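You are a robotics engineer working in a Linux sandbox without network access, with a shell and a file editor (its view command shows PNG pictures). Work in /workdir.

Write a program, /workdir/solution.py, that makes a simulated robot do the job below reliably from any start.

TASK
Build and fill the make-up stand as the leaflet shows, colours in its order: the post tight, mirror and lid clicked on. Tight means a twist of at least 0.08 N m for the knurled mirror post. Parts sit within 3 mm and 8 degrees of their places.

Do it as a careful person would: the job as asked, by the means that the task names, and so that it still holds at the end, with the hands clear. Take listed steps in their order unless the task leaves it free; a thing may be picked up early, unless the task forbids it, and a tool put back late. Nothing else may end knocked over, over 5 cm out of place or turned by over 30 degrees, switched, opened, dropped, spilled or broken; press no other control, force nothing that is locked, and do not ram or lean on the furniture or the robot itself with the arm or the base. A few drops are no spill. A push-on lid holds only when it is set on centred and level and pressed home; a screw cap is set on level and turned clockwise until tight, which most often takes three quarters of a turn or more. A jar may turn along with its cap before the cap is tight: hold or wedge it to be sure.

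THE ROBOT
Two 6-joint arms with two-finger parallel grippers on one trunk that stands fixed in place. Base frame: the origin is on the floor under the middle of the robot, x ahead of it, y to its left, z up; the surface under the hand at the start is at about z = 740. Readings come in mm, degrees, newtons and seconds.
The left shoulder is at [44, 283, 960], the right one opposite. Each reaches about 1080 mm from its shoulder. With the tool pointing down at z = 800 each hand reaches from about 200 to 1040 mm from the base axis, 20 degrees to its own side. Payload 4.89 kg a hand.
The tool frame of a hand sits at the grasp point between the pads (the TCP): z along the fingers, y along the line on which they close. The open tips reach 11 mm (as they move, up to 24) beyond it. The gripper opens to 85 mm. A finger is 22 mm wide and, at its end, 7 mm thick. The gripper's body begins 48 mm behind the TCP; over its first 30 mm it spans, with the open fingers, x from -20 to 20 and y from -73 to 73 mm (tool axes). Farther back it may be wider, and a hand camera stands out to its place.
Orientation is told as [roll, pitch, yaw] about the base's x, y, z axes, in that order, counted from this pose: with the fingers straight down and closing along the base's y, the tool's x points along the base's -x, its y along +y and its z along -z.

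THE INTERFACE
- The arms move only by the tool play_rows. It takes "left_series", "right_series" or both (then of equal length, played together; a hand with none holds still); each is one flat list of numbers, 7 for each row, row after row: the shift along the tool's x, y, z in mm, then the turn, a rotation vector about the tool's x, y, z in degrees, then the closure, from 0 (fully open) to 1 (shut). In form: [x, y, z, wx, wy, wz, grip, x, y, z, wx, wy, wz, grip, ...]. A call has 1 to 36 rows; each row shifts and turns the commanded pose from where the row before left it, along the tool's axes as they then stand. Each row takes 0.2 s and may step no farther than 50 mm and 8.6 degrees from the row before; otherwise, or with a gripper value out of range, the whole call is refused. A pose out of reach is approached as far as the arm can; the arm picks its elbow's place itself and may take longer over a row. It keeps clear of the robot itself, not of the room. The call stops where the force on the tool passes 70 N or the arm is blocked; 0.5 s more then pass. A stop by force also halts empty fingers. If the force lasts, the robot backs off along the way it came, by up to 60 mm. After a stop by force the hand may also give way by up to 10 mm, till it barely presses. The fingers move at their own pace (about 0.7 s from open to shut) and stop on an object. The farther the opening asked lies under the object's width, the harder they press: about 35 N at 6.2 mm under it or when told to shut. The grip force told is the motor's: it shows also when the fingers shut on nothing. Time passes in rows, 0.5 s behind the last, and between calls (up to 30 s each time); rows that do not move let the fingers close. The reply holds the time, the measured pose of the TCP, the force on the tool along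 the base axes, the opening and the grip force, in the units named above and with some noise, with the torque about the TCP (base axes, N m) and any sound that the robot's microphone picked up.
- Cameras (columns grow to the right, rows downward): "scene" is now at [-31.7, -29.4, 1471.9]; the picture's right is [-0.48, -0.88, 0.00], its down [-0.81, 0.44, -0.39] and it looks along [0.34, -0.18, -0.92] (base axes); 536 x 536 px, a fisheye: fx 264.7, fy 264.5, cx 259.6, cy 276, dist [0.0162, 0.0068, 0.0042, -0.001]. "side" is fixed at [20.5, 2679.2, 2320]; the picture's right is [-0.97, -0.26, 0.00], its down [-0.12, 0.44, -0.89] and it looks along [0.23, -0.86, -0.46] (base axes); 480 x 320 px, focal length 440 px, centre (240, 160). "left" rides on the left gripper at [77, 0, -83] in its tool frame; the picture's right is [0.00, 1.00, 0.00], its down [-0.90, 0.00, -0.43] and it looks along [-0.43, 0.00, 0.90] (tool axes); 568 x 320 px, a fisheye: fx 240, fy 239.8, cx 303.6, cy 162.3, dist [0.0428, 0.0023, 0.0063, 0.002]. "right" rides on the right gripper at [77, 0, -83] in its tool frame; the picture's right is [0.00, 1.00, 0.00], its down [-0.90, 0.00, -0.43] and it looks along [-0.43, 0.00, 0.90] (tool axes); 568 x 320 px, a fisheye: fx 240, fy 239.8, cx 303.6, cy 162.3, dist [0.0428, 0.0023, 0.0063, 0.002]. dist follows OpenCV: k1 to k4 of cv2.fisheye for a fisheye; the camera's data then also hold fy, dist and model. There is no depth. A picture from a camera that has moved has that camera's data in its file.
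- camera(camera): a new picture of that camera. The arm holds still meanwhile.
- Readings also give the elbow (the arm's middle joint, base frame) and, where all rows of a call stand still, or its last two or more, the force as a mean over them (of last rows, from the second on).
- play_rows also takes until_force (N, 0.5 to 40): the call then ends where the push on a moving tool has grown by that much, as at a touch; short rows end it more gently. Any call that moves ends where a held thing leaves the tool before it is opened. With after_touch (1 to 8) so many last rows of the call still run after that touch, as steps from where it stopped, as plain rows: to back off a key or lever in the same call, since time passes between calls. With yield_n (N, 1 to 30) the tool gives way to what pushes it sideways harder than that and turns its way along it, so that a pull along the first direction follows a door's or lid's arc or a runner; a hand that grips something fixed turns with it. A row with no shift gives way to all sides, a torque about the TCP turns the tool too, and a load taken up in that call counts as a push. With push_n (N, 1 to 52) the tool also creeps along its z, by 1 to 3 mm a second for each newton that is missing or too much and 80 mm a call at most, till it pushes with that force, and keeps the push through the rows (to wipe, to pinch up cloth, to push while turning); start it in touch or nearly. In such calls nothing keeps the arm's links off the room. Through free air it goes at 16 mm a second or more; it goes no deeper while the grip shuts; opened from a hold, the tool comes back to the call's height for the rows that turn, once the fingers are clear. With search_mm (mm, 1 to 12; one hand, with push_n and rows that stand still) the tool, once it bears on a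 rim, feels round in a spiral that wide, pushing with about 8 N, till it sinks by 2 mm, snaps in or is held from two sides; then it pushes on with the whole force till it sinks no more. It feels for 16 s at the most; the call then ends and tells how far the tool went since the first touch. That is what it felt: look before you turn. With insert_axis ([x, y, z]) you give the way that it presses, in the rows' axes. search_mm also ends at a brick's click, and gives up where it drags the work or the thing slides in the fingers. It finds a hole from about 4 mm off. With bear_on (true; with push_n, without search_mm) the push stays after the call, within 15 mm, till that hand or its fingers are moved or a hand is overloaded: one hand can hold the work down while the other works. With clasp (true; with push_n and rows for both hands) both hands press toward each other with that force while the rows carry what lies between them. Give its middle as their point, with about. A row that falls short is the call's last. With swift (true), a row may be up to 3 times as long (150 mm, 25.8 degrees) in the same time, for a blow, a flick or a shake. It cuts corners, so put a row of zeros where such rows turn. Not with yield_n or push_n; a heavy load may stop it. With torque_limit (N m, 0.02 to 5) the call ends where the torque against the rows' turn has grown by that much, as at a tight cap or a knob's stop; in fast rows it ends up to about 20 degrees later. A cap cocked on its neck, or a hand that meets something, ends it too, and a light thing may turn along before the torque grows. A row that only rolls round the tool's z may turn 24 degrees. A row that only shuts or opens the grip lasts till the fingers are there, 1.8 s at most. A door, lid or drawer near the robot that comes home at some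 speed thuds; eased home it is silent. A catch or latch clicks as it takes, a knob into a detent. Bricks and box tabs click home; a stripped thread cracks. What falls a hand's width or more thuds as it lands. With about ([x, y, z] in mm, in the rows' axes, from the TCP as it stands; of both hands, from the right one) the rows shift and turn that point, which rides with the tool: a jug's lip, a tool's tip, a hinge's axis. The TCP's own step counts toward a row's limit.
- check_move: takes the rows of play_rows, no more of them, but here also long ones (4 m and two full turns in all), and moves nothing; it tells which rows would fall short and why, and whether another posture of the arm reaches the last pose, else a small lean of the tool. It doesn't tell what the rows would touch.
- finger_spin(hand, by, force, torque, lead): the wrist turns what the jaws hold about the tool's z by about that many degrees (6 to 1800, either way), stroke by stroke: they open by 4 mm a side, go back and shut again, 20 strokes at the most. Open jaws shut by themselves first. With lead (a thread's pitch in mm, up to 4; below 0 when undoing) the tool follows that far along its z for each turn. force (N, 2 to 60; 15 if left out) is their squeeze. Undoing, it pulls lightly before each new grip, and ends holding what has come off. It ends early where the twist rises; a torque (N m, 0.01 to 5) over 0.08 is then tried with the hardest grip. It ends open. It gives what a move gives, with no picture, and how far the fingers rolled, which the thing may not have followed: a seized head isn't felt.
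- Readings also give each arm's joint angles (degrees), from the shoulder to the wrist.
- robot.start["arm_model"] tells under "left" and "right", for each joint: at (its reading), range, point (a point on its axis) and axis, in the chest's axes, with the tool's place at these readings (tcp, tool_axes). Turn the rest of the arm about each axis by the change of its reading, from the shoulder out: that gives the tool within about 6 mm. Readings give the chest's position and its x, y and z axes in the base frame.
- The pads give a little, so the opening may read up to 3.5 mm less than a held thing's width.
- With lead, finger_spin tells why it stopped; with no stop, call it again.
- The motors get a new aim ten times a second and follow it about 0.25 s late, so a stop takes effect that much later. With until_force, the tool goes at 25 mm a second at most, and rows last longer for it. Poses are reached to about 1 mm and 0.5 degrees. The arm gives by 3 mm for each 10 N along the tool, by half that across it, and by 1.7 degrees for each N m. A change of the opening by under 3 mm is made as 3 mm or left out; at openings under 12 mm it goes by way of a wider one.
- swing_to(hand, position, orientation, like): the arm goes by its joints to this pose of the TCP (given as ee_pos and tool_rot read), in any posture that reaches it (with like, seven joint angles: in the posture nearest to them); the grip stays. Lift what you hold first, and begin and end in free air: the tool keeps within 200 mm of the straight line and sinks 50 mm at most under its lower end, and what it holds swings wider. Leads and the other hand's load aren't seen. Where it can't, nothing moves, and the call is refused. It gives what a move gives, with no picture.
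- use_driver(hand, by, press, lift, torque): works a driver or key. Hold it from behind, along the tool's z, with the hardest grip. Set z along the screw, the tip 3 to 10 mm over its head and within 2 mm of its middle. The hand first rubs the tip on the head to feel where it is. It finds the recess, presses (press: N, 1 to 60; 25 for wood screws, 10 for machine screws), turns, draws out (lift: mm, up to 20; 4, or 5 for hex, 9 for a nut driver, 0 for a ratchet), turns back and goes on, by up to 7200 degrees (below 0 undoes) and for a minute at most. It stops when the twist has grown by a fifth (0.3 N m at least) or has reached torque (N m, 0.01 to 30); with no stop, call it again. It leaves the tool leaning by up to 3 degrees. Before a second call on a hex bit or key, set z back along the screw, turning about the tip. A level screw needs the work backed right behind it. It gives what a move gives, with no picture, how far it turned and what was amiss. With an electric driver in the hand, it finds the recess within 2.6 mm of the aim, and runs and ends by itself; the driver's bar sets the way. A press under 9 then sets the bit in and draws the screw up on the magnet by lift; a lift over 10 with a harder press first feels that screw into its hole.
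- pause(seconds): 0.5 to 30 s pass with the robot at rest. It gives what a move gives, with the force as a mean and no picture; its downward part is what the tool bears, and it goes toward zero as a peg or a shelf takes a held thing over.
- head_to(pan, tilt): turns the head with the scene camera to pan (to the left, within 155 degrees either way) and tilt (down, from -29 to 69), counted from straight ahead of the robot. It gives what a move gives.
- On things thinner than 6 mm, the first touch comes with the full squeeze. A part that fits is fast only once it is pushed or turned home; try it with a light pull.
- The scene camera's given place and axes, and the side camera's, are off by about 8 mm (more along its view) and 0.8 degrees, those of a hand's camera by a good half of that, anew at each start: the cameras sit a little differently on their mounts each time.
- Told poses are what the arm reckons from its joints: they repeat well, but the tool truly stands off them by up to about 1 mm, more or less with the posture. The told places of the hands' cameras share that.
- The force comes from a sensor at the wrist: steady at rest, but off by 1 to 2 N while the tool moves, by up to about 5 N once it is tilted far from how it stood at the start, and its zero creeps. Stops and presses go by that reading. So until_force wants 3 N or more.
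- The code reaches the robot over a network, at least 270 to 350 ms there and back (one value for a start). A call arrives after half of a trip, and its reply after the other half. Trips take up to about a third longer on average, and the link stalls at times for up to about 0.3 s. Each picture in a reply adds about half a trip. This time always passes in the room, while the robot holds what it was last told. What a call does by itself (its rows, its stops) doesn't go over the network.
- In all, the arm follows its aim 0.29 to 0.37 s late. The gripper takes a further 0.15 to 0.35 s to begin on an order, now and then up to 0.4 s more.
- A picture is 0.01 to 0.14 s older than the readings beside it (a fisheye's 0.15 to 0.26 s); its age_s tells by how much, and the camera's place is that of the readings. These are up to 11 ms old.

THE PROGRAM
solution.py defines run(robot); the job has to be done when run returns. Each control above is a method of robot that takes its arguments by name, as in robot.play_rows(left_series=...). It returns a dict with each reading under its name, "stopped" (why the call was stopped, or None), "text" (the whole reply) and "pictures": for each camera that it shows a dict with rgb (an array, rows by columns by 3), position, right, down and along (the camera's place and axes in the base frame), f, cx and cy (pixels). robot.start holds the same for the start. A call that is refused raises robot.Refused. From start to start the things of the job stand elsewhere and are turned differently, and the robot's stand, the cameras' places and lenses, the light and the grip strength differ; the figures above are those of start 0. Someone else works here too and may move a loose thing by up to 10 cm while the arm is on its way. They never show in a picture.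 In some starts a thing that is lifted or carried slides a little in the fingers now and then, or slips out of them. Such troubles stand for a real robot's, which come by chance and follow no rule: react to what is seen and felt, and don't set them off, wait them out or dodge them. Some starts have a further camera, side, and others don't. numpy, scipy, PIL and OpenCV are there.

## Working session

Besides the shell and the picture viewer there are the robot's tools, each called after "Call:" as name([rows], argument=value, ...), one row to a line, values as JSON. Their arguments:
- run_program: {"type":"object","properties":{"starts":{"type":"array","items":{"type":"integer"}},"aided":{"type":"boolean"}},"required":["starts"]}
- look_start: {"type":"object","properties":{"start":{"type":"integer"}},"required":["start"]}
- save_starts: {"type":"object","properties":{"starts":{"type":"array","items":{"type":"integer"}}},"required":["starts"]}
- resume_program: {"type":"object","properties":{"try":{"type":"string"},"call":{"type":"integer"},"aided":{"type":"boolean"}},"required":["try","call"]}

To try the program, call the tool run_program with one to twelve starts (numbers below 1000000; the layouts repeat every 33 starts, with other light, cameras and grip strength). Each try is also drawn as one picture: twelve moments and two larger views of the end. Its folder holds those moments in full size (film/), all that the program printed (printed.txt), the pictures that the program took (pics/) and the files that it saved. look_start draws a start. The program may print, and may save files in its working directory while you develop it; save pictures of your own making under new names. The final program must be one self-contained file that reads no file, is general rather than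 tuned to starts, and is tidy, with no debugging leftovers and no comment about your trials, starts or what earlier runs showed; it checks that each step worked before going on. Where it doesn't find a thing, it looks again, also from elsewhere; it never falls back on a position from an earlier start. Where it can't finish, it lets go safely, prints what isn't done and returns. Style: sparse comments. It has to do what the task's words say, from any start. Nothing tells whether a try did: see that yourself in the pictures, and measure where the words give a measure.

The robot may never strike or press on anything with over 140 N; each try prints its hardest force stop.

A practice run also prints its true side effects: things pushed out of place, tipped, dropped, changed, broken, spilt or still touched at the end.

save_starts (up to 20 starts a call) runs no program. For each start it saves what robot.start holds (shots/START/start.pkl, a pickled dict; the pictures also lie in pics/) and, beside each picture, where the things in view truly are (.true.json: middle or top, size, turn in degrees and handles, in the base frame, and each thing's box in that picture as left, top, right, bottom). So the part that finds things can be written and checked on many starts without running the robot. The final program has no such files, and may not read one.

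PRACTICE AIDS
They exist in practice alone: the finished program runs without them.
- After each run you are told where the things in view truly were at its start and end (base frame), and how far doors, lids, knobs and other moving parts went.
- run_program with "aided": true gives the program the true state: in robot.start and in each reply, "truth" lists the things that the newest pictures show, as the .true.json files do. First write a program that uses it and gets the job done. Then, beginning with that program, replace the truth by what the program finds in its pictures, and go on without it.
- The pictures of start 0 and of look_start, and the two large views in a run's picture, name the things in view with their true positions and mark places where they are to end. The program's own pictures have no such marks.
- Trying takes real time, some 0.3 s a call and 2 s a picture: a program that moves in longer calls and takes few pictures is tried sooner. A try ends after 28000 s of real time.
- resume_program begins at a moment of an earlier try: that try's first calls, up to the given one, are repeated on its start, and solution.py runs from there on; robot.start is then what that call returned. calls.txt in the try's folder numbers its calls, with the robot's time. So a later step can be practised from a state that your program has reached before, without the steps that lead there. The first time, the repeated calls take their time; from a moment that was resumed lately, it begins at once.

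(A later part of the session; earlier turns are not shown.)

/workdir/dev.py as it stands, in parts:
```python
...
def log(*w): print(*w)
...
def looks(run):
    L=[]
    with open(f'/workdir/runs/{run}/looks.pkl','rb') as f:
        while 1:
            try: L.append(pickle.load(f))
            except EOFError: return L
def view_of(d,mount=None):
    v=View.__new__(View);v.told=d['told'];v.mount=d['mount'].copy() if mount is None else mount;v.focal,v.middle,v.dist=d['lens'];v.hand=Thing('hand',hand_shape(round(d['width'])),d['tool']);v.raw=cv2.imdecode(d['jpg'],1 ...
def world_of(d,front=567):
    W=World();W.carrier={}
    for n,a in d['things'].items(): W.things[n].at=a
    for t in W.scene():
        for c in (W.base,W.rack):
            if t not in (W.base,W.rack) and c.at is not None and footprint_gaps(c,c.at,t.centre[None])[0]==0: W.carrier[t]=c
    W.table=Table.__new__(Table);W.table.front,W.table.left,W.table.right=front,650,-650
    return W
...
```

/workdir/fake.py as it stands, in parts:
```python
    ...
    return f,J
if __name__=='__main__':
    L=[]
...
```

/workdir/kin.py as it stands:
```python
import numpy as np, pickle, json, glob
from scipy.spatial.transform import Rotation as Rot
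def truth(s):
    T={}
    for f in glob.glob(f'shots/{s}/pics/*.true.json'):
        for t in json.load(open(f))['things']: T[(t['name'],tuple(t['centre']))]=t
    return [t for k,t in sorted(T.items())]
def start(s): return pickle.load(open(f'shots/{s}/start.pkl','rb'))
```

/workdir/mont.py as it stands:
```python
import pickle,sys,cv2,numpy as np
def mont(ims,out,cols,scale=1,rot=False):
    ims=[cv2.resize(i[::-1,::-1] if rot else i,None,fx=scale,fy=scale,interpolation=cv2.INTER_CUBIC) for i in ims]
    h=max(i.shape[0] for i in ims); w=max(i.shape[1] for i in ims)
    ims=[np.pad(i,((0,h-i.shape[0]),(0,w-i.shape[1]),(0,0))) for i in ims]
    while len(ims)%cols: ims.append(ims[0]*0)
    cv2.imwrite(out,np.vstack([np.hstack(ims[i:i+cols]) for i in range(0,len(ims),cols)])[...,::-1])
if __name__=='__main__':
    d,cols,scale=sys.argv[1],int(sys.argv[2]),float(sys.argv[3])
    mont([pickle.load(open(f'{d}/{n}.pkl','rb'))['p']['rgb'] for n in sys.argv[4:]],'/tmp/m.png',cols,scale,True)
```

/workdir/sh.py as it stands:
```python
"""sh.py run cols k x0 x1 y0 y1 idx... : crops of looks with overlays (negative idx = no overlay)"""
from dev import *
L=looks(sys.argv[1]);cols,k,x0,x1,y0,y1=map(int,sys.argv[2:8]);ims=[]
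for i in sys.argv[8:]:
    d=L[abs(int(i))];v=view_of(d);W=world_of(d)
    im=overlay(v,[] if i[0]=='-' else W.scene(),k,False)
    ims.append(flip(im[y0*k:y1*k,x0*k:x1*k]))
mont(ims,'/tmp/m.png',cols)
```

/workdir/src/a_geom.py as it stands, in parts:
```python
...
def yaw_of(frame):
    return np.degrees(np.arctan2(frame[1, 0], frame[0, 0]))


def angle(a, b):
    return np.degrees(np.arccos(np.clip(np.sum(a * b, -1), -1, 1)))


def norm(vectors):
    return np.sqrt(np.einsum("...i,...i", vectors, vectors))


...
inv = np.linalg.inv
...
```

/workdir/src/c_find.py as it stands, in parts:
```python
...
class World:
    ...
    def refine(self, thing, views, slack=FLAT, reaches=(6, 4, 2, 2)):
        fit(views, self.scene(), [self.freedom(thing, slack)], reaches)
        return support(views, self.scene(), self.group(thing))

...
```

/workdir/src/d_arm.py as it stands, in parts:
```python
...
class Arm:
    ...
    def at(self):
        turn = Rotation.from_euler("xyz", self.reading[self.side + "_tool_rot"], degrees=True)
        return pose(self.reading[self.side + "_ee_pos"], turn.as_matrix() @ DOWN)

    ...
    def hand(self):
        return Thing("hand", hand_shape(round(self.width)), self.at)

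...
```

Call:
run_program(starts=[33,35,36,39,43,49], aided=true)

```text
start 33: the program ran to its end; ended at 1898 s after 818 calls; force stops 0; side effects: none; picture: runs/013_start33/film.png
truly, at the start (base frame, mm): bamboo stand base middle [867.0, -53.0, 755.0], turned -141.0 degrees; long divider middle [971.0, 280.0, 763.0], turned -66.0 degrees; short divider middle [914.0, 298.0, 763.0], turned -66.0 degrees; short divider middle [873.0, 280.0, 763.0], turned -66.0 degrees; short divider middle [833.0, 262.0, 763.0], turned -66.0 degrees; black brush cup middle [658.0, 57.0, 783.0], turned 36.0 degrees; teal cotton pot middle [941.0, -292.0, 768.0], turned 58.0 degrees; red lipstick middle [705.0, -544.0, 776.0], turned -131.0 degrees; red nail polish middle [661.0, -153.0, 776.0], turned 49.0 degrees; orange lipstick middle [746.0, -319.0, 776.0], turned 25.0 degrees; orange nail polish middle [694.0, -375.0, 776.0], turned -120.0 degrees; pink lipstick middle [965.0, -365.0, 776.0], turned -14.0 degrees; pink nail polish middle [662.0, -302.0, 776.0], turned -86.0 degrees; purple lipstick middle [694.0, -471.0, 776.0], turned -140.0 degrees; purple nail polish middle [657.0, -213.0, 776.0], turned 22.0 degrees; knurled mirror post middle [732.0, 172.0, 751.0], turned 101.0 degrees
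truly, at the end (base frame, mm): bamboo stand base middle [803.0, -41.0, 755.0], turned -100.0 degrees; long divider middle [773.0, -36.0, 769.0], turned -100.0 degrees; short divider middle [774.0, -36.0, 769.0], turned -10.0 degrees; short divider middle [780.0, -1.0, 769.0], turned -10.0 degrees; short divider middle [767.0, -72.0, 769.0], turned -10.0 degrees; black brush cup middle [860.0, 58.0, 796.0], turned 3.0 degrees; teal cotton pot middle [823.0, -154.0, 781.0], turned 48.0 degrees; red lipstick middle [763.0, 21.0, 790.0], turned -124.0 degrees; red nail polish middle [800.0, 14.0, 790.0], turned 81.0 degrees; orange lipstick middle [758.0, -15.0, 790.0], turned -20.0 degrees; orange nail polish middle [794.0, -21.0, 790.0], turned -122.0 degrees; pink lipstick middle [753.0, -52.0, 790.0], turned 32.0 degrees; pink nail polish middle [788.0, -56.0, 790.0], turned -87.0 degrees; purple lipstick middle [746.0, -85.0, 790.0], turned -174.0 degrees; purple nail polish middle [781.0, -94.0, 790.0], turned 53.0 degrees; knurled mirror post middle [852.0, -50.0, 791.0], turned 154.0 degrees

start 35: the program ran to its end; ended at 2096 s after 859 calls; force stops 0; side effects: none; picture: runs/013_start35/film.png
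truly, at the start (base frame, mm): bamboo stand base middle [836.0, -47.0, 755.0], turned 79.0 degrees; long divider middle [984.0, 230.0, 763.0], turned -101.0 degrees; short divider middle [947.0, 278.0, 763.0], turned -101.0 degrees; short divider middle [903.0, 286.0, 763.0], turned -101.0 degrees; short divider middle [861.0, 295.0, 763.0], turned -101.0 degrees; black brush cup middle [752.0, 204.0, 783.0], turned 98.0 degrees; teal cotton pot middle [994.0, -25.0, 768.0], turned -3.0 degrees; red lipstick middle [711.0, -420.0, 776.0], turned -68.0 degrees; red nail polish middle [812.0, -320.0, 776.0], turned 124.0 degrees; orange lipstick middle [850.0, -379.0, 776.0], turned -176.0 degrees; orange nail polish middle [877.0, -499.0, 776.0], turned -47.0 degrees; pink lipstick middle [792.0, -247.0, 776.0], turned 51.0 degrees; pink nail polish middle [698.0, -88.0, 776.0], turned -26.0 degrees; purple lipstick middle [741.0, -351.0, 776.0], turned -160.0 degrees; purple nail polish middle [721.0, -295.0, 776.0], turned -13.0 degrees; knurled mirror post middle [655.0, 167.0, 751.0], turned -141.0 degrees
truly, at the end (base frame, mm): bamboo stand base middle [792.0, -18.0, 755.0], turned 97.0 degrees; short divider middle [822.0, -14.0, 769.0], turned -173.0 degrees; short divider middle [826.0, -50.0, 769.0], turned -173.0 degrees; short divider middle [817.0, 22.0, 769.0], turned -174.0 degrees; black brush cup middle [764.0, -130.0, 796.0], turned 62.0 degrees; teal cotton pot middle [740.0, 85.0, 781.0], turned -10.0 degrees; red nail polish middle [811.0, -69.0, 790.0], turned 146.0 degrees; orange lipstick middle [840.0, -31.0, 790.0], turned -120.0 degrees; orange nail polish middle [806.0, -34.0, 790.0], turned 122.0 degrees; pink lipstick middle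 [836.0, 7.0, 790.0], turned 9.0 degrees; pink nail polish middle [802.0, 2.0, 790.0], turned 175.0 degrees; purple nail polish middle [797.0, 39.0, 790.0], turned -128.0 degrees; knurled mirror post middle [742.0, -23.0, 791.0], turned -161.0 degrees; round stand mirror middle [742.0, -23.0, 868.0], turned -83.0 degrees; bamboo pot lid middle [740.0, 85.0, 816.0], turned -19.0 degrees

start 36: the program ran to its end; ended at 745 s after 361 calls; force stops 0; side effects: none; picture: runs/013_start36/film.png
truly, at the start (base frame, mm): bamboo stand base middle [813.0, 169.0, 755.0], turned -178.0 degrees; long divider middle [1003.0, 386.0, 763.0], turned -76.0 degrees; short divider middle [950.0, 414.0, 763.0], turned -76.0 degrees; short divider middle [906.0, 403.0, 763.0], turned -76.0 degrees; short divider middle [864.0, 393.0, 763.0], turned -76.0 degrees; black brush cup middle [649.0, 351.0, 783.0], turned -174.0 degrees; teal cotton pot middle [1044.0, -193.0, 768.0], turned 66.0 degrees; red lipstick middle [922.0, -312.0, 776.0], turned 131.0 degrees; red nail polish middle [808.0, -171.0, 776.0], turned -54.0 degrees; orange lipstick middle [733.0, 30.0, 776.0], turned 60.0 degrees; orange nail polish middle [790.0, -264.0, 776.0], turned 11.0 degrees; pink lipstick middle [851.0, -410.0, 776.0], turned -62.0 degrees; pink nail polish middle [682.0, -274.0, 776.0], turned 65.0 degrees; purple lipstick middle [671.0, -57.0, 776.0], turned 176.0 degrees; purple nail polish middle [886.0, -128.0, 776.0], turned 56.0 degrees; knurled mirror post middle [612.0, 84.0, 751.0], turned 146.0 degrees
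truly, at the end (base frame, mm): bamboo stand base middle [810.0, 170.0, 755.0], turned -178.0 degrees; long divider middle [809.0, 200.0, 769.0], turned 2.0 degrees; short divider middle [809.0, 199.0, 769.0], turned -88.0 degrees; short divider middle [761.0, 341.0, 755.0], turned 1.0 degrees; short divider middle [859.0, 390.0, 763.0], turned -75.0 degrees; black brush cup middle [649.0, 351.0, 783.0], turned -174.0 degrees; teal cotton pot middle [1044.0, -193.0, 768.0], turned 66.0 degrees; red lipstick middle [922.0, -312.0, 776.0], turned 131.0 degrees; red nail polish middle [808.0, -171.0, 776.0], turned -54.0 degrees; orange lipstick middle [733.0, 30.0, 776.0], turned 60.0 degrees; orange nail polish middle [790.0, -264.0, 776.0], turned 11.0 degrees; pink lipstick middle [851.0, -410.0, 776.0], turned -62.0 degrees; pink nail polish middle [682.0, -274.0, 776.0], turned 65.0 degrees; purple lipstick middle [671.0, -57.0, 776.0], turned 176.0 degrees; purple nail polish middle [886.0, -128.0, 776.0], turned 56.0 degrees; knurled mirror post middle [612.0, 84.0, 751.0], turned 146.0 degrees
Stopped: a step keeps failing
Not done: second short divider, third short divider, post, mirror, cup, pot, lid, red polish, orange polish, pink polish, purple polish, red lipstick, orange lipstick, pink lipstick, purple lipstick

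start 39: the program ran to its end; ended at 1318 s after 537 calls; force stops 0; side effects: none; picture: runs/013_start39/film.png
truly, at the start (base frame, mm): bamboo stand base middle [917.0, 49.0, 755.0], turned -19.0 degrees; long divider middle [967.0, 333.0, 763.0], turned -94.0 degrees; short divider middle [925.0, 376.0, 763.0], turned -94.0 degrees; short divider middle [880.0, 379.0, 763.0], turned -94.0 degrees; short divider middle [837.0, 382.0, 763.0], turned -94.0 degrees; black brush cup middle [739.0, 472.0, 783.0], turned -52.0 degrees; teal cotton pot middle [885.0, -276.0, 768.0], turned -177.0 degrees; red lipstick middle [716.0, -132.0, 776.0], turned -158.0 degrees; red nail polish middle [777.0, -357.0, 776.0], turned -145.0 degrees; orange lipstick middle [873.0, -99.0, 776.0], turned 109.0 degrees; orange nail polish middle [947.0, -294.0, 776.0], turned 26.0 degrees; pink lipstick middle [894.0, -431.0, 776.0], turned 39.0 degrees; pink nail polish middle [820.0, -116.0, 776.0], turned 26.0 degrees; purple lipstick middle [1040.0, -246.0, 776.0], turned -154.0 degrees; purple nail polish middle [808.0, -438.0, 776.0], turned -143.0 degrees; knurled mirror post middle [736.0, 216.0, 751.0], turned -93.0 degrees
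truly, at the end (base frame, mm): bamboo stand base middle [810.0, 36.0, 755.0], turned -21.0 degrees; long divider middle [799.0, 8.0, 769.0], turned 159.0 degrees; short divider middle [800.0, 8.0, 769.0], turned -111.0 degrees; short divider middle [766.0, 21.0, 769.0], turned -111.0 degrees; short divider middle [833.0, -5.0, 769.0], turned -111.0 degrees; black brush cup middle [723.0, 112.0, 796.0], turned -48.0 degrees; teal cotton pot middle [925.0, 35.0, 781.0], turned -112.0 degrees; red lipstick middle [743.0, 9.0, 790.0], turned -138.0 degrees; red nail polish middle [755.0, 43.0, 790.0], turned -69.0 degrees; orange lipstick middle [776.0, -3.0, 790.0], turned 114.0 degrees; orange nail polish middle [788.0, 31.0, 790.0], turned 71.0 degrees; pink lipstick middle [808.0, -16.0, 790.0], turned 77.0 degrees; pink nail polish middle [823.0, 17.0, 790.0], turned 83.0 degrees; purple lipstick middle [845.0, -28.0, 790.0], turned -34.0 degrees; purple nail polish middle [857.0, 6.0, 790.0], turned 0.0 degrees; knurled mirror post middle [828.0, 83.0, 791.0], turned -159.0 degrees

start 43: the program ran to its end; ended at 1318 s after 548 calls; force stops 0; side effects: none; picture: runs/013_start43/film.png
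truly, at the start (base frame, mm): bamboo stand base middle [813.0, -48.0, 755.0], turned -91.0 degrees; long divider middle [965.0, 202.0, 763.0], turned -101.0 degrees; short divider middle [928.0, 250.0, 763.0], turned -101.0 degrees; short divider middle [884.0, 259.0, 763.0], turned -101.0 degrees; short divider middle [842.0, 267.0, 763.0], turned -101.0 degrees; black brush cup middle [642.0, 189.0, 783.0], turned -167.0 degrees; teal cotton pot middle [667.0, -48.0, 768.0], turned -171.0 degrees; red lipstick middle [657.0, -298.0, 776.0], turned 46.0 degrees; red nail polish middle [821.0, -396.0, 776.0], turned 143.0 degrees; orange lipstick middle [775.0, -265.0, 776.0], turned -94.0 degrees; orange nail polish middle [848.0, -282.0, 776.0], turned 106.0 degrees; pink lipstick middle [694.0, -236.0, 776.0], turned -19.0 degrees; pink nail polish middle [932.0, 63.0, 776.0], turned -169.0 degrees; purple lipstick middle [1059.0, -326.0, 776.0], turned 27.0 degrees; purple nail polish middle [607.0, -272.0, 776.0], turned 77.0 degrees; knurled mirror post middle [650.0, 81.0, 752.0], turned 162.0 degrees
truly, at the end (base frame, mm): bamboo stand base middle [807.0, -50.0, 755.0], turned -90.0 degrees; long divider middle [777.0, -49.0, 769.0], turned -91.0 degrees; short divider middle [777.0, -49.0, 769.0], turned 179.0 degrees; short divider middle [777.0, -13.0, 769.0], turned 179.0 degrees; short divider middle [777.0, -86.0, 769.0], turned 179.0 degrees; black brush cup middle [847.0, 58.0, 796.0], turned 168.0 degrees; teal cotton pot middle [845.0, -158.0, 781.0], turned -150.0 degrees; red lipstick middle [757.0, 5.0, 790.0], turned 46.0 degrees; red nail polish middle [793.0, 5.0, 790.0], turned 157.0 degrees; orange lipstick middle [758.0, -31.0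, 790.0], turned -146.0 degrees; orange nail polish middle [795.0, -32.0, 790.0], turned 107.0 degrees; pink lipstick middle [757.0, -68.0, 790.0], turned 21.0 degrees; pink nail polish middle [794.0, -68.0, 790.0], turned -163.0 degrees; purple lipstick middle [758.0, -104.0, 790.0], turned 91.0 degrees; purple nail polish middle [794.0, -104.0, 790.0], turned 128.0 degrees; knurled mirror post middle [857.0, -50.0, 791.0], turned 4.0 degrees

start 49: the program ran to its end; ended at 1797 s after 754 calls; force stops 0; side effects: none; picture: runs/013_start49/film.png
truly, at the start (base frame, mm): bamboo stand base middle [773.0, -109.0, 755.0], turned -95.0 degrees; long divider middle [968.0, 165.0, 763.0], turned -103.0 degrees; short divider middle [932.0, 214.0, 763.0], turned -103.0 degrees; short divider middle [888.0, 224.0, 763.0], turned -103.0 degrees; short divider middle [847.0, 234.0, 763.0], turned -103.0 degrees; black brush cup middle [662.0, 174.0, 783.0], turned -172.0 degrees; teal cotton pot middle [909.0, -167.0, 768.0], turned -116.0 degrees; red lipstick middle [619.0, -433.0, 776.0], turned 0.0 degrees; red nail polish middle [911.0, -64.0, 776.0], turned 136.0 degrees; orange lipstick middle [810.0, -320.0, 776.0], turned 143.0 degrees; orange nail polish middle [590.0, -358.0, 776.0], turned -61.0 degrees; pink lipstick middle [858.0, -391.0, 776.0], turned -36.0 degrees; pink nail polish middle [620.0, -277.0, 776.0], turned -68.0 degrees; purple lipstick middle [941.0, -403.0, 776.0], turned 63.0 degrees; purple nail polish middle [865.0, -324.0, 776.0], turned -180.0 degrees; knurled mirror post middle [709.0, 80.0, 752.0], turned 5.0 degrees
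truly, at the end (base frame, mm): bamboo stand base middle [773.0, -112.0, 755.0], turned -95.0 degrees; long divider middle [743.0, -109.0, 769.0], turned -95.0 degrees; short divider middle [743.0, -109.0, 769.0], turned 175.0 degrees; short divider middle [746.0, -73.0, 769.0], turned 175.0 degrees; short divider middle [740.0, -145.0, 769.0], turned 175.0 degrees; black brush cup middle [822.0, -7.0, 796.0], turned 143.0 degrees; teal cotton pot middle [802.0, -222.0, 781.0], turned -112.0 degrees; red lipstick middle [727.0, -54.0, 790.0], turned 1.0 degrees; red nail polish middle [764.0, -57.0, 790.0], turned 139.0 degrees; orange lipstick middle [726.0, -88.0, 790.0], turned 88.0 degrees; orange nail polish middle [762.0, -92.0, 790.0], turned -59.0 degrees; pink lipstick middle [723.0, -126.0, 790.0], turned 8.0 degrees; pink nail polish middle [758.0, -128.0, 790.0], turned -80.0 degrees; purple lipstick middle [718.0, -160.0, 790.0], turned 27.0 degrees; purple nail polish middle [756.0, -165.0, 790.0], turned -128.0 degrees; knurled mirror post middle [822.0, -116.0, 791.0], turned 58.0 degrees
```

```bash
cd /workdir; cat > tr.sh <<'E'
#!/bin/bash
# tr.sh run : troubles of all starts of a run
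for d in runs/$1_*; do echo "== $d picks $(grep -c ^pick $d/log.txt)"; grep -n 'TROUBLE\|knocked\|^short\|^handover\|Traceback' $d/log.txt | sed 's/TROUBLE the//' | cut -c1-${2:-70} | tr '\n' ';'; echo; done
E
chmod +x tr.sh; ./tr.sh 013; python - <<'E'
import sys; sys.path.insert(0,'/workdir')
from dev import *
L=looks('013_start33');print(L[20]['truth'][:3])
E
```

```text
== runs/013_start33 picks 25
111: first short divider does not go in;263: mirror does not click on;289: mirror does not click on;308: mirror slipped out of the fingers;352: mirror does not click on;381: mirror does not click on;421: mirror does not click on;444: mirror does not click on;473:re is no place to put the mirror down;495: mirror does not click on;512:re is no place to put the mirror down;535: mirror does not click on;740: red lipstick is not where it was;
== runs/013_start35 picks 29
128: first short divider does not go in;158: first short divider does not go in;192: first short divider does not go in;221: first short divider does not go in;250: first short divider does not go in;320: third short divider does not go in;417: mirror does not click on;444: mirror does not click on;533:short right [997.49 -20.6  810.83] [991.1 -27.8 816. ] None  as th;538: right arm fell short;
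== runs/013_start36 picks 4
121: second short divider does not go in;154: second short divider does not go in;166: second short divider finds no support;176: second short divider finds no support;185: second short divider finds no support;194: second short divider finds no support;203: second short divider finds no support;212: second short divider finds no support;221: second short divider finds no support;230: second short divider finds no support;239: second short divider finds no support;249: second short divider finds no support;258: second short divider finds no support;267: second short divider finds no support;276: second short divider finds no support;286: second short divider finds no support;295: second short divider finds no support;304: second short divider finds no support;313: second short divider finds no support;
== runs/013_start39 picks 20
88: long divider does not go in;259: cup slipped out of the fingers;
== runs/013_start43 picks 21
150: second short divider does not go in;
== runs/013_start49 picks 31
136: second short divider does not go in;154: second short divider slipped out of the fingers;173: second short divider slipped out of the fingers;195: fingers missed the second short divider;200: fingers missed the second short divider;205: fingers missed the second short divider;226:handover [ 0.42 -0.59 -0.7 ] [-0.18  0.7  -0.7 ];279: third short divider does not go in;378: mirror does not click on;405: mirror does not click on;667: purple lipstick is not where it was;
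[{'name': 'bamboo stand base', 'centre': [808.0, -35.0, 755.0], 'size': [280.0, 150.0, 30.0], 'yaw': -96.0, 'tilt': 0, 'foot_top_z': [740.0, 770.0]}, {'name': 'long divider', 'centre': [778.0, -32.0, 769.0], 'size': [145.0, 4.0, 30.0], 'yaw': -96.0, 'tilt': 0, 'foot_top_z': [754.0, 784.0]}, {'name': 'short divider', 'centre': [913.0, 298.0, 763.0], 'size': [73.0, 4.0, 30.0], 'yaw': -66.0, 'tilt': 0, 'foot_top_z': [748.0, 778.0]}]
```

```bash
cd /workdir && cat > tv.py <<'E'
"""tv.py run i j : truth against belief (before the look) for held thing and base"""
from dev import *
NAMES={'bamboo stand base':'base','black brush cup':'cup','teal cotton pot':'pot','knurled mirror post':'post','round stand mirror':'mirror','bamboo pot lid':'lid'}
def true_of(d,name,W):
    c=[t for t in d['truth'] or [] if name.endswith(NAMES.get(t['name'],t['name'].replace(' nail','')))]
    return min(c,key=lambda t:norm(np.array(t['centre'])-W.things[name].centre)) if c and W.things[name].at is not None else None
if __name__=='__main__':
  L=looks(sys.argv[1])
  for i in range(int(sys.argv[2]),int(sys.argv[3])+1):
    d=L[i];W=world_of(d);out=[i,d['side'][0]]
    for n in ['base']+([d['held'][0]] if d['held'] else [])+sys.argv[4:]:
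        t=true_of(d,n,W)
        if t: T=W.things[n];out+=[n[:9],((np.array(t['centre'])-T.centre)@d['tool'][:3,:3]).round(1),round((t['yaw']-yaw_of(T.at)+90)%180-90,1),'tilt',t['tilt'],round(angle(T.at[:3,2],Z)),'|']
    print(*out)
E
sed -n '100,260p' runs/013_start35/log.txt | grep -v 'resync\|^   rate\|^   left\|^   right' | cut -c1-120 | head -70; python tv.py 013_start35 20 34
```

```text
  track base 0.68 [-0.25  0.14  0.  ]
  in hand 0.85 slide 0.0 swing 0 unslid 0.85 -0.25 [ 0.32  0.14 -0.06] [-0.11  0.22 -0.01]
  settle [-0.91  0.03 -3.23] [ 2.91 -0.23 -0.08]
  settle [-0.91  0.53 -0.73] [ 0.08  0.08 -0.07]
  settle [ 0.49  0.33 -0.73] [ 0.08  0.08 -0.07]
  lowered [ 1.51 -0.34 -0.2 ]
  lowered [ 1.51 -0.34 -0.2 ]
  look 21 left 259.7 [823.  -17.8 834.5]
  track base 0.63 [ 0.08 -1.62  0.  ]
  seated long divider 0.23 0.32 [ 0.85 -0.54 -0.15] 0.2
pick first short divider left 3.5 tilt 0 yaw 79 [916.48 273.37 786.17]
  look 22 left 266.2 [915.6 273.9 820.7]
  track rack 0.55 [0.56 0.04 0.  ]
  gripped 4.0 [-0.46  0.74  0.37] [ 0.5 -0.1  0.9]
place first short divider left 1.9 yaw 4 [823.42 -17.85 754.  ]
  look 23 left 282.1 [806.3 -19.1 845.4]
  track base 0.8 [-0.05  0.42  0.  ]
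  in hand 0.67 slide 0.0 swing 0 unslid 0.67 -0.19 [-0.04 -0.73  0.01] [-0.04  0.01  0.09]
  look 24 left 286.9 [806.1 -18.  828.7]
  track base 0.79 [-0.04  0.27  0.  ]
  in hand 0.63 slide 0.0 swing 0 unslid 0.63 -0.2 [-0.03  0.06  0.  ] [-0.04 -0.01  0.01]
  settle [-2.42  0.11 -3.46] [ 0.36 -4.79 -0.15]
  settle [-0.32  0.21 -0.66] [ 0.41 -0.08 -0.12]
  settle [-0.42  0.11  0.94] [ 0.32 -0.18 -0.13]
  lowered [ -0.38  -0.   -13.79]
  lowered [ -0.38  -0.   -13.79]
TROUBLE the first short divider does not go in
place first short divider left 0.7 yaw 0 [720. 320. 740.]
  look 25 left 331.2 [703.1 320.4 801.2]
  in hand 0.82 slide 0.0 swing 0 unslid 0.82 0.01 [-0.12  0.2   0.  ] [-0.1  -0.02 -0.02]
  look 26 left 335.6 [703.1 320.2 784.4]
  in hand 0.87 slide 0.0 swing 0 unslid 0.87 0.11 [-0.1   0.23  0.  ] [-0.08 -0.02 -0.01]
  settle [-0.91  0.09 -2.58] [-0.06 -0.05  0.07]
  settle [-1.01  0.09  0.12] [-0.06 -0.05  0.07]
  settle [-0.01 -0.01 -0.08] [-0.06 -0.05  0.07]
  lowered [ 0.09 -0.29 -0.08]
  lowered [ 0.09 -0.29 -0.08]
pick first short divider left 3.1 tilt 0 yaw 0 [702.   320.   778.17]
  look 27 left 348.1 [702.2 320.6 813.7]
  track first short divider 0.92 [ 0.15 -0.41 -0.  ]
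  gripped 4.0 [-0.55 -0.1  -0.03] [0.1 0.3 0.7]
place first short divider left 1.6 yaw 4 [823.33 -17.19 754.  ]
  look 28 left 363.8 [805.1 -18.5 846.5]
  track base 0.79 [-0.35  0.06  0.  ]
  in hand 0.66 slide 0.0 swing 0 unslid 0.66 -0.32 [ 0.07 -0.81  0.04] [-0.12  0.07  0.31]
  look 29 left 368.6 [805.  -17.8 829. ]
  track base 0.82 [-0.19  0.03  0.  ]
  in hand 0.63 slide 0.0 swing 0 unslid 0.63 -0.27 [0.03 0.25 0.01] [-0.07  0.02  0.09]
  settle [-1.66 -0.08 -3.31] [ 0.25 -4.9   0.16]
  settle [ 0.74 -0.18 -0.31] [0.28 0.02 0.19]
  settle [ 0.64 -0.28 -0.31] [0.18 0.01 0.18]
  lowered [ 0.6  -0.05 -8.35]
  lowered [ 0.6  -0.05 -8.35]
TROUBLE the first short divider does not go in
place first short divider left 0.7 yaw 0 [720. 320. 740.]
  look 30 left 413.2 [702.8 320.3 802.1]
  in hand 0.89 slide 0.0 swing 0 unslid 0.89 -0.06 [-0.08  0.11  0.01] [-0.13 -0.    0.07]
  look 31 left 417.7 [702.9 320.6 785.9]
  in hand 0.85 slide 6.0 swing 0 unslid 0.85 0.05 [-0.43 -0.11  5.86] [-0.05 -0.31 -0.16]
place first short divider left 0.7 yaw 0 [720. 320. 740.]
  look 32 left 421.3 [702.  320.3 808.1]
  in hand 0.95 slide 0.0 swing 0 unslid 0.95 -0.01 [-0.47  0.25 -0.14] [-0.08 -0.31 -0.06]
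  look 33 left 425.7 [701.8 320.5 790.8]
  in hand 0.95 slide 0.0 swing 0 unslid 0.95 0.0 [-0.24 -0.21 -0.01] [-0.05 -0.06 -0.01]
  settle [-0.24  0.15 -2.83] [-0.01  0.18 -0.26]
  settle [-0.44  0.15  0.07] [-0.01  0.18 -0.26]
  lowered [-0.44  0.05  0.37]
  lowered [-0.44  0.05  0.37]
pick first short divider left 3.1 tilt 0 yaw 0 [702.   320.   778.17]
  look 34 left 437.7 [700.9 320.  813.1]
20 l base [-1.6  0.6 -0.2] 0.2 tilt 0 0 | long divi [-0.8  1.2  0.1] 0.2 tilt 0 0 |
21 l base [ 0.6  0.5 -0.2] 0.2 tilt 0 0 |
22 l base [-0.9  0.7 -0.2] -0.1 tilt 0 0 |
23 l base [ 0.4  1.  -0.2] -0.1 tilt 0 0 | first sho [-1.2 -0.3 -0.4] -0.3 tilt 0 0 |
24 l base [ 0.4  0.6 -0.2] -0.1 tilt 0 0 | first sho [-1.4  0.4 -0.1] -0.2 tilt 0 0 |
25 l base [ 1.4  0.3 -0.1] -0.0 tilt 0 0 | first sho [-1.3  0.4 -0.6] 0.1 tilt 2 0 |
26 l base [ 1.4  0.3 -0.1] -0.0 tilt 0 0 | first sho [-0.2  0.3 -1.4] 0.1 tilt 2 0 |
27 l base [ 1.4  0.3 -0.1] -0.0 tilt 0 0 |
28 l base [ 1.4  0.4 -0.1] -0.0 tilt 0 0 | first sho [0.4 0.4 3.3] 0.2 tilt 4 0 |
29 l base [ 1.   0.3 -0.1] -0.1 tilt 0 0 | first sho [0.2 1.4 2.7] 0.0 tilt 4 0 |
30 l base [ 1.9  0.2 -0.2] 0.9 tilt 0 0 | first sho [0.2 1.4 2.8] -0.1 tilt 3 0 |
31 l base [ 1.9  0.2 -0.2] 0.9 tilt 0 0 | first sho [0.4 1.  2.6] -0.0 tilt 3 0 |
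32 l base [ 1.9  0.2 -0.2] 0.9 tilt 0 0 | first sho [ 0.9  1.4 -2.9] -0.2 tilt 3 0 |
33 l base [ 1.9  0.2 -0.1] 0.9 tilt 0 0 | first sho [ 2.1  0.9 -2.1] -0.3 tilt 4 0 |
34 l base [ 1.9  0.2 -0.2] 0.9 tilt 0 0 |
```

```bash
cd /workdir && cat > dv.py <<'E'
"""dv.py runs : each divider insertion with its true errors"""
from tv import *
import re
for run in sys.argv[1:]:
  for dn in sorted(glob.glob(f'runs/{run}*')):
    L=looks(dn[5:]);lines=open(dn+'/log.txt').read().split('\n');cur=None
    for k,l in enumerate(lines):
        if l.startswith('place'): cur=l if 'divider' in l and l.rstrip().endswith('754.  ]') or 'divider' in l and '754' in l[-10:] else None
        if l.startswith('  look'): i=int(l.split()[1])
        if cur and l.startswith('  lowered'):
            d=L[i];W=world_of(d);n=d['held'][0];T=W.things[n];v=view_of(d);v.hand.at=d['tool']
            W.carrier={W.things[a]:W.things[b] for a,b in d['carriers'].items()}
            W.refine(W.base,[v]);T.taken_from=d['held'][1]
            t,b=true_of(d,n,W),true_of(d,'base',W);A=d['tool'][:3,:3]
            e=(np.array(t['centre'])-T.centre)@A;eb=(np.array(b['centre'])-W.base.centre)@A
            g=(inv(d['tool'])@T.at)[:3,3]
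            print(dn[5:],i,n[:6],'x',round(g[0]),'tilt',round(angle(A[:,2],-Z)),'rel',(e-eb).round(1),'yaw',round((t['yaw']-yaw_of(T.at)-b['yaw']+yaw_of(W.base.at)+90)%180-90,1),'piv',t['tilt'],l[9:],'MISS' if 'TROUBLE' in ''.join(lines[k:k+4]) else '');cur=None
E
python dv.py 013
```

```text
013_start33 18 long d x -55 tilt 0 rel [ 0.9 -0.3  0.3] yaw 0.2 piv 0  [ 1.52  0.02 -0.01] 
013_start33 22 first  x 18 tilt 0 rel [ 1.3 -1.3  2.6] yaw -0.2 piv 3  [ 0.24 -0.39 -3.17] MISS
013_start33 28 first  x 18 tilt 0 rel [ 0.5 -1.3 -0.3] yaw 0.1 piv 0  [ 0.28 -0.05 -0.36] 
013_start33 35 second x 18 tilt 0 rel [ 1.1 -0.6 -0.2] yaw -0.9 piv 0  [ 0.19 -0.47  0.09] 
013_start33 39 third  x 17 tilt 0 rel [ 0.5  0.6 -0.4] yaw -1.0 piv 1  [ 0.09 -0.14  0.03] 
013_start35 20 long d x 0 tilt 0 rel [0.6 0.9 0.3] yaw -0.0 piv 0  [ 1.51 -0.34 -0.2 ] 
013_start35 24 first  x -18 tilt 0 rel [-1.8  0.   0. ] yaw -0.2 piv 0  [ -0.38  -0.   -13.79] MISS
013_start35 29 first  x -17 tilt 0 rel [-0.6  1.1  2.9] yaw 0.1 piv 4  [ 0.6  -0.05 -8.35] MISS
013_start35 36 first  x -18 tilt 0 rel [-0.2  0.4  2. ] yaw -0.2 piv 2  [ 0.31  0.01 -4.41] MISS
013_start35 41 first  x -18 tilt 0 rel [-0.3  0.6 -0. ] yaw 0.3 piv 0  [ 0.34 -0.27 -9.6 ] MISS
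013_start35 46 first  x -18 tilt 0 rel [-0.1 -0.5 -0. ] yaw -0.0 piv 0  [  0.42  -0.11 -10.5 ] MISS
013_start35 51 first  x -17 tilt 0 rel [-0.2 -0.3  0.1] yaw 0.1 piv 0  [0.37 0.17 0.07] 
013_start35 55 second x -18 tilt 0 rel [-1.3  0.4  0.3] yaw -0.1 piv 0  [-0.16 -0.19 -0.08] 
013_start35 59 third  x 18 tilt 0 rel [-1.1  0.3 -0.1] yaw -0.3 piv 0  [ -0.65  -0.78 -15.72] MISS
013_start35 64 third  x 18 tilt 0 rel [0.4 0.6 0.4] yaw -0.1 piv 0  [-0.12  0.13  0.08] 
013_start36 16 long d x -35 tilt 30 rel [ 0.9  0.1 -1.1] yaw 0.2 piv 0  [ 1.11 -0.15 -0.57] 
013_start36 20 first  x -19 tilt 0 rel [-0.9  0.6  0.1] yaw 0.7 piv 0  [0.4  0.19 0.01] 
013_start36 24 second x 18 tilt 0 rel [-0.7 -1.1  0.5] yaw 0.1 piv 0  [ 0.4  -0.13 -7.31] MISS
013_start36 30 second x 18 tilt 0 rel [-2.  -0.1 -0.2] yaw -0.1 piv 0  [ -0.08   0.4  -15.69] MISS
013_start39 18 long d x 1 tilt 0 rel [-1.   0.5  0.1] yaw 0.2 piv 1  [ 1.17  0.13 -8.28] MISS
013_start39 24 long d x 0 tilt 0 rel [-0.1 -0.1  0.2] yaw -0.1 piv 0  [1.36 0.45 0.21] 
013_start39 28 first  x 17 tilt 0 rel [ 0.1 -0.8  0.4] yaw -0.8 piv 0  [ 0.18  0.36 -0.21] 
013_start39 32 second x 18 tilt 0 rel [-1.1 -1.5  0.1] yaw 0.1 piv 0  [0.36 0.34 0.08] 
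013_start39 36 third  x 18 tilt 0 rel [-0.8 -0.7 -0.1] yaw -0.8 piv 0  [-0.34 -0.31 -0.29] 
013_start43 18 long d x 1 tilt 0 rel [ 0.8 -0.4 -0.1] yaw -0.4 piv 0  [ 1.44 -0.23 -0.13] 
013_start43 22 first  x 18 tilt 0 rel [ 1.2  0.9 -0.5] yaw 0.2 piv 0  [0.12 0.15 0.05] 
013_start43 29 second x 17 tilt 0 rel [ 0.7 -0.2  0.2] yaw 0.2 piv 1  [  0.89   0.46 -14.21] MISS
013_start43 34 second x 18 tilt 0 rel [0.  0.1 0.2] yaw 0.2 piv 0  [ 1.03 -0.19 -0.02] 
013_start43 38 third  x -18 tilt 0 rel [ 0.9  0.8 -0.5] yaw -0.0 piv 0  [ 0.34 -0.06  0.11] 
013_start49 18 long d x 1 tilt 0 rel [-0.3  0.1  0.5] yaw -0.1 piv 0  [ 1.29 -0.37 -0.3 ] 
013_start49 22 first  x 19 tilt 0 rel [-0.3  0.2  0.4] yaw 0.5 piv 0  [-0.54 -0.06 -0.14] 
013_start49 26 second x 17 tilt 0 rel [ 0.8 -0.3  0.3] yaw 0.3 piv 0  [ 0.53 -0.69 -4.82] MISS
013_start49 49 second x 17 tilt 0 rel [ 0.6  0.1 -0.4] yaw -0.0 piv 0  [-0.35 -0.4   0.02] 
013_start49 53 third  x -17 tilt 0 rel [-0.5  0.8  0. ] yaw -0.1 piv 0  [ 0.8  -0.13 -9.79] MISS
013_start49 58 third  x -18 tilt 0 rel [0.5 0.2 0.3] yaw -0.1 piv 0  [ 0.36 -0.43 -0.33] 
```

```bash
cd /workdir && sed -n '236,292p' runs/013_start33/log.txt | grep -v 'resync\|^   rate\|settle' | cut -c1-150; grep -c . runs/013_start33/log.txt; sed -n '512,560p' runs/013_start33/log.txt | grep -v 'resync\|^   rate\|settle' | cut -c1-150 | tail -22
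```

```text
  gripped 11.9 [ 0.11 -0.01 -0.01] [ 1.2  0.8 -1.6]
place mirror left 4.3 yaw -100 [851.07 -50.78 816.5 ]
  look 49 left 767.4 [852.  -43.9 954.3]
  track base 0.58 [ 1.11  0.12 -0.  ]
  in hand 0.69 slide 6.0 swing 0 unslid 0.51 0.44 [2.03 1.19 5.29] [ 0.01 -0.63  0.12]
place mirror left 4.0 yaw -100 [852.14 -50.89 816.5 ]
  look 50 left 772.0 [851.8 -43.3 960. ]
  track base 0.57 [-0.05 -0.19 -0.  ]
  in hand 0.77 slide 0.0 swing 0 unslid 0.77 0.23 [-0.31  0.3   0.06] [-0.07 -0.18  0.05]
  look 51 left 777.3 [852.  -43.3 943. ]
  track base 0.57 [ 0.21 -0.09 -0.  ]
  in hand 0.68 slide 0.0 swing 0 unslid 0.68 0.07 [-0.05  0.04  0.09] [-0.03 -0.05  0.01]
   left 787.5 [852.4 -41.9 923.9] [-0.7 -0.8  0.7] 11.9 []
  lowered [ 0.09 -0.03 -0.68]
  lowered [ 0.09 -0.03 -0.68]
  press [ 0.22 -0.05 -0.64] [-0.7 -0.9  3.5]
  press [ 0.32 -0.05 -0.46] [-0.8 -1.4  7. ]
  press [ 0.39  0.05 -0.38] [-1.  -1.4 10.2]
  press [ 0.03  0.33 -0.07] [-2.1 -1.8 12.9]
  press [ 0.32  0.48 -0.24] [-2.7 -2.8 16.2]
  press [0.46 0.08 0.15] [-1.2 -1.8 18.9]
  press [1.08 0.52 1.52] [-2.1 -1.7 18.9]
  press [1.97 0.62 3.08] [-1.7 -1.9 20.1]
  press [3.27 0.   5.22] [-0.6 -1.1 19.8]
TROUBLE the mirror does not click on
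place mirror left 4.0 yaw -100 [852.29 -51.23 816.5 ]
  look 52 left 805.0 [852.4 -42.7 959.8]
  track base 0.57 [-0.52  0.43 -0.  ]
  in hand 0.61 slide -6.0 swing 0 unslid 0.52 0.12 [-2.91 -0.51 -5.28] [-0.09  0.12  0.  ]
place mirror left 3.9 yaw -100 [851.79 -50.69 816.5 ]
  look 53 left 809.4 [852.5 -41.8 953.9]
  track base 0.57 [ 0.17 -0.02 -0.  ]
  in hand 0.74 slide 0.0 swing 0 unslid 0.74 0.14 [0.03 0.07 0.01] [-0.01  0.09  0.03]
  look 54 left 814.6 [852.3 -42.  936.7]
  track base 0.57 [-0.1  -0.18 -0.  ]
  in hand 0.64 slide 0.0 swing 0 unslid 0.64 0.06 [-0.16  0.16 -0.  ] [ 0.04 -0.1   0.05]
   left 822.1 [852.3 -41.9 917.2] [ 0.  -2.2  0.8] 11.9 []
  lowered [0.1  0.11 0.01]
  lowered [0.1  0.11 0.01]
  press [ 0.46  0.13 -0.19] [-0.6 -4.   3.7]
  press [ 0.38 -0.14 -0.03] [ 0.2 -2.8  6.9]
  press [ 0.43  0.25 -0.06] [-0.6 -2.7 10.6]
  press [ 0.57  0.23 -0.03] [-1.1 -3.1 13.7]
  press [0.74 0.12 0.11] [-0.1 -3.6 16.9]
  press [1.08 0.2  0.49] [-0.6 -3.  19.8]
  press [1.9  0.19 1.75] [-0.6 -2.9 19.9]
  press [3.12 0.05 3.36] [-0.7 -2.9 20.1]
  press [4.16 0.08 5.41] [-0.8 -2.8 20.2]
TROUBLE the mirror does not click on
place mirror left 3.1 yaw 0 [700. 200. 740.]
  look 55 left 845.8 [692.2 198.9 864.9]
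  in hand 0.89 slide 0.0 swing 0 unslid 0.89 0.36 [-0.47 -1.57 -0.03] [ 0.12 -0.56 -0.07]
844
TROUBLE the mirror does not click on
place mirror right 11.9 yaw 0 [700. 200. 740.]
  look 81 right 1237.9 [702.5 199.  866.3]
  in hand 0.54 slide -9.0 swing 0 unslid 0.46 0.24 [-0.08 -0.66 -9.03] [ 0.03  0.01 -0.07]
place mirror right 11.4 yaw 0 [700. 200. 740.]
  look 82 right 1241.7 [702.6 200.1 857.6]
  in hand 0.78 slide -3.0 swing 0 unslid 0.69 0.25 [-0.9  -0.34 -3.24] [-0.   -0.24 -0.02]
  look 83 right 1246.5 [701.9 200.2 837.3]
  in hand 0.93 slide 0.0 swing 0 unslid 0.93 0.25 [-0.22 -0.13 -0.14] [-0.03 -0.06  0.01]
   right 1254.1 [699.9 201.2 828.7] [-0.9 -0.2  0.6] 11.9 []
  lowered [0.24 0.67 1.57]
  lowered [0.24 0.67 1.57]
pick mirror right 3.7 tilt 15 yaw 0 [696.04 200.   842.78]
  look 84 right 1261.3 [695.6 199.2 885.4]
  track mirror 0.87 [-0.36  1.18 -0.  ]
  gripped 11.9 [ 0.04 -0.01 -0.55] [-1.  -0.5  0.6]
place mirror right 2.3 yaw 80 [852.43 -51.77 816.5 ]
  look 85 right 1280.1 [852.  -56.  956.7]
  track base 0.58 [-0.18  0.44 -0.  ]
  in hand 0.84 slide 3.0 swing 0 unslid 0.83 0.26 [1.16 0.58 2.89] [-0.16  0.26  0.02]
  look 86 right 1285.1 [853.1 -55.3 942.5]
  track base 0.57 [-0.08 -0.15 -0.  ]
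```

```bash
cd /workdir && python tv.py 013_start36 24 36 | cut -c1-130; sed -n '121,166p' runs/013_start36/log.txt | grep  'in hand\|lowered\|look\|gripped' | cut -c1-130; sed -n '136,230p' runs/013_start49/log.txt | grep -v 'resync\|^   rate\|settle\|look' | cut -c1-170
```

```text
24 l base [ 1.3  0.8 -0.1] -0.2 tilt 0 0 | second sh [ 0.7 -0.2  0.4] -0.2 tilt 0 0 |
25 l base [ 0.2  1.5 -0.1] -0.3 tilt 0 0 | second sh [ 1.1  0.4 -0. ] 0.0 tilt 1 0 |
26 l base [ 0.1  1.5 -0.1] -0.3 tilt 0 0 | second sh [  0.6   0.4 -11.8] -0.1 tilt 0 0 |
27 l base [ 0.1  1.5 -0.1] -0.3 tilt 0 0 | second sh [  0.6   0.3 -11.7] -0.1 tilt 0 0 |
28 l base [ 0.1  1.5 -0.1] -0.3 tilt 0 0 |
29 l base [ 1.5 -0.1 -0.2] -0.3 tilt 0 0 | second sh [-0.6 -0.1  0.3] -0.4 tilt 0 0 |
30 l base [ 1.5  0.5 -0.1] 0.2 tilt 0 0 | second sh [-0.7  0.4 -0.3] 0.1 tilt 0 0 |
31 l base [-0.5  1.4 -0.1] 0.2 tilt 0 0 | second sh [-0.3  0.1 -0.2] -0.1 tilt 1 1 |
32 l base [-0.5  1.4 -0.1] 0.2 tilt 0 0 | second sh [ -0.4  -0.4 -15.1] 0.1 tilt 1 1 |
33 l base [-0.5  1.4 -0.1] 0.2 tilt 0 0 | second sh [ -0.5   0.1 -14.9] 0.1 tilt 1 0 |
34 l base [-0.6  1.4 -0.1] 0.2 tilt 0 0 | second sh [ -0.6   0.3 -14.7] 0.6 tilt 1 0 |
35 l base [-0.6  1.4 -0.1] 0.2 tilt 0 0 | second sh [ -0.6   0.2 -15. ] 0.7 tilt 1 0 |
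36 l base [-0.6  1.4 -0.1] 0.2 tilt 0 0 | second sh [ -0.4  -0.4 -15.1] 0.7 tilt 1 0 |
  look 25 left 326.5 [778.1 340.  802.9]
  in hand 0.89 slide 12.0 swing 0 unslid 0.81 0.13 [-0.02 -0.12 11.99] [ 0.12 -0.02  0.11]
  look 26 left 330.2 [777.7 340.2 815. ]
  in hand 0.96 slide 0.0 swing 0 unslid 0.96 0.06 [-0.08  0.06  0.  ] [ 0.06 -0.05  0.02]
  look 27 left 334.7 [777.6 340.2 798.2]
  in hand 0.96 slide 0.0 swing 0 unslid 0.96 -0.01 [-0.25  0.06 -0.03] [-0.03 -0.11  0.01]
  lowered [-0.18  0.82 11.96]
  lowered [-0.18  0.82 11.96]
  look 28 left 351.2 [778.3 339.6 813.1]
  gripped 4.1 [ 0.04 -0.21 -0.13] [ 0.7  0.2 -0.3]
  look 29 left 366.1 [845.8 181.7 845.6]
  in hand 0.47 slide 0.0 swing 0 unslid 0.47 -0.13 [ 0.   -0.4   0.01] [ 0.07 -0.01  0.01]
  look 30 left 371.1 [845.5 180.7 829. ]
  in hand 0.39 slide 0.0 swing 0 unslid 0.39 -0.2 [-0.    0.01 -0.  ] [0.04 0.   0.03]
  lowered [ -0.08   0.4  -15.69]
  lowered [ -0.08   0.4  -15.69]
  look 31 left 411.9 [777.7 340.1 803. ]
  in hand 0.86 slide 15.0 swing 0 unslid 0.81 0.1 [-0.04 -0.04 14.97] [0.05 0.03 0.12]
  look 32 left 415.6 [777.6 340.6 818.1]
  in hand 1.0 slide 0.0 swing 0 unslid 1.0 0.36 [ 0.   -0.44 -0.02] [0.05 0.03 0.04]
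  look 33 left 420.1 [777.5 340.5 801.3]
  in hand 0.96 slide 0.0 swing 0 unslid 0.96 0.19 [ 0.   -0.13 -0.04] [-0.02  0.05  0.04]
TROUBLE the second short divider does not go in
place second short divider left 0.7 yaw 0 [700. 300. 740.]
  in hand 0.94 slide 0.0 swing 0 unslid 0.94 0.02 [-0.11  0.   -0.02] [ 0.   -0.03 -0.01]
  in hand 0.99 slide 0.0 swing 0 unslid 0.99 0.21 [ 0.17 -0.04  0.06] [-0.   -0.04 -0.02]
   left 369.6 [718.  300.3 777.2] [-0.1  0.8 -0.7] 4.0 []
  lowered [-0.5  -0.27 -0.08]
  lowered [-0.5  -0.27 -0.08]
pick second short divider left 3.1 tilt 0 yaw 0 [718.   300.   778.17]
  track second short divider 0.92 [ 0.31 -0.17  0.  ]
  gripped 4.0 [0.31 0.03 0.07] [-0.6  0.8 -0.9]
place second short divider left 1.5 yaw -4 [745.87 -72.78 754.  ]
   left 388.6 [732.1 190.  896.3] [-0.3  0.3 -1. ] 0.0 ['heard: thud', 'stopped in row 10 (left hand): the held thing left the tool; the commanded pose is now the measure
TROUBLE the second short divider slipped out of the fingers
locate second short divider 1.05 (array([706., 214., 742.]), 90)
pick second short divider left 5.1 tilt 0 yaw -4 [724.03 212.58 764.57]
  track second short divider 0.87 [ 0.11 -0.08  0.  ]
  gripped 30.0 [-0.05 -0.22  0.27] [-0.6  0.2 -1.1]
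   left 429.6 [723.8 212.5 966.5] [-0.5  0.6 -1.3] 22.8 ['heard: thud', 'stopped in row 9 (left hand): the held thing left the tool; the commanded pose is now the measure
TROUBLE the second short divider slipped out of the fingers
locate second short divider 1.06 (array([732., 164., 742.]), 90)
pick second short divider left 8.2 tilt 0 yaw -32 [747.18 154.11 764.57]
  track second short divider 0.83 [ 0.08  0.43 -0.  ]
  gripped 23.2 [-0.18  0.7  -2.83] [-0.5  1.   5.5]
TROUBLE the fingers missed the second short divider
pick second short divider left 8.2 tilt 0 yaw -32 [747.27 154.51 764.57]
  track second short divider 0.87 [0.45 0.22 0.  ]
  gripped 22.8 [-0.2   0.49 -3.23] [ 0.9 -1.6  5.1]
TROUBLE the fingers missed the second short divider
pick second short divider left 11.2 tilt 0 yaw -31 [747.68 155.09 764.57]
  track second short divider 0.82 [2.53 3.5  0.  ]
  gripped 22.8 [-0.08  0.43 -3.13] [-1.3  0.1  5.2]
TROUBLE the fingers missed the second short divider
pick cup left 1.4 tilt 0 yaw -5 [661.19 174.16 817.35]
  track cup 0.81 [ 0.81 -1.16 -0.  ]
  mouth 1.0 0.85 0.08
  gripped 46.8 [-0.41 -0.16 -0.85] [-0.6 -0.3 -0.8]
place cup left 0.7 yaw 0 [660. 320. 740.]
  in hand 0.96 slide 0.0 swing 0 unslid 0.96 -0.16 [-0.26 -0.56  0.  ] [ 0.15  0.22 -0.  ]
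  in hand 0.87 slide 0.0 swing 0 unslid 0.87 -0.17 [ 0.   -0.36  0.18] [ 0.08  0.15 -0.  ]
   left 525.3 [660.4 319.9 818.4] [-0.1  0.2 -0.3] 46.8 []
  lowered [-0.32 -0.97 -0.02]
  lowered [-0.32 -0.97 -0.02]
pick second short divider left 5.2 tilt 0 yaw -30 [718.94 177.16 764.57]
  track second short divider 0.89 [ 1.36  2.39 -0.  ]
  gripped 30.0 [0.64 0.93 0.67] [-0.6  0.   0. ]
handover [ 0.42 -0.59 -0.7 ] [-0.18  0.7  -0.7 ]
  held out 0.92 [ 0.67 -0.75 -1.1 ] [ 1.75 -2.32  2.76]
  gripped 4.0 [0.44 1.13 1.7 ] [0.6 1.  0.4]
place second short divider right 2.4 yaw 180 [680. 200. 740.]
```

```bash
cd /workdir && sed -n '174,230p' runs/013_start49/log.txt | grep  'look' | cut -c1-70 | tr '\n' ';'; python tv.py 013_start49 35 44 "second short divider"| cut -c1-150;  python sh.py 013_start49 2 2 150 450 60 260 38 39 40 44
```

```text
  look 34 left 434.2 [699.  200.3 930.2];  look 35 left 440.0 [691.3 218.1 930.1];  look 36 left 445.7 [708.1 228.9 930.5];  look 37 left 455.3 [747.4 154.4 800. ];  look 38 left 469.8 [748.  155.2 799.7];  look 39 left 484.4 [747.8 155.4 799.8];  look 40 left 500.5 [661.6 174.1 861.6];  look 41 left 513.5 [660.5 320.1 842.8];  look 42 left 518.1 [659.6 320.8 826.1];  look 43 left 534.8 [718.9 177.4 799.4];  look 44 right 557.9 [ 683.8  -67.3 1045.8];35 l base [ 0.  -0.1 -0.1] 0.3 tilt 0 0 |
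36 l base [-0.1 -0.1 -0.1] 0.3 tilt 0 0 |
37 l base [ 0.  -0.1 -0.1] 0.3 tilt 0 0 | second sh [-0.2  1.7 -0. ] 0.2 tilt 90 90 |
38 l base [ 0.  -0.1 -0.2] 0.3 tilt 0 0 | second sh [-0.3  1.2  0. ] 1.3 tilt 90 90 |
39 l base [ 0.  -0.1 -0.2] 0.3 tilt 0 0 | second sh [0.1 5.3 0. ] 1.4 tilt 90 90 |
40 l base [ 0.1 -0.1 -0.2] 0.3 tilt 0 0 | second sh [-1.2  3.9  0. ] 1.0 tilt 90 90 |
41 l base [ 0.1 -0.1 -0.2] 0.3 tilt 0 0 | cup [ 0.1 -0.2 -0.2] 27.8 tilt 0 0 | second sh [-1.5  3.8  0. ] 1.0 tilt 90 90 |
42 l base [ 0.1 -0.1 -0.2] 0.3 tilt 0 0 | cup [ 0.4  0.8 -0.9] 27.8 tilt 0 0 | second sh [-1.5  3.8  0. ] 1.0 tilt 90 90 |
43 l base [ 0.  -0.1 -0.1] 0.3 tilt 0 0 | second sh [ 0.6  4.1 -0. ] 1.0 tilt 90 90 |
44 r base [-0.1 -0.1 -0.1] 0.3 tilt 0 0 | second sh [-0.3  1.7 -0.1] 3.1 tilt 44 44 |
```

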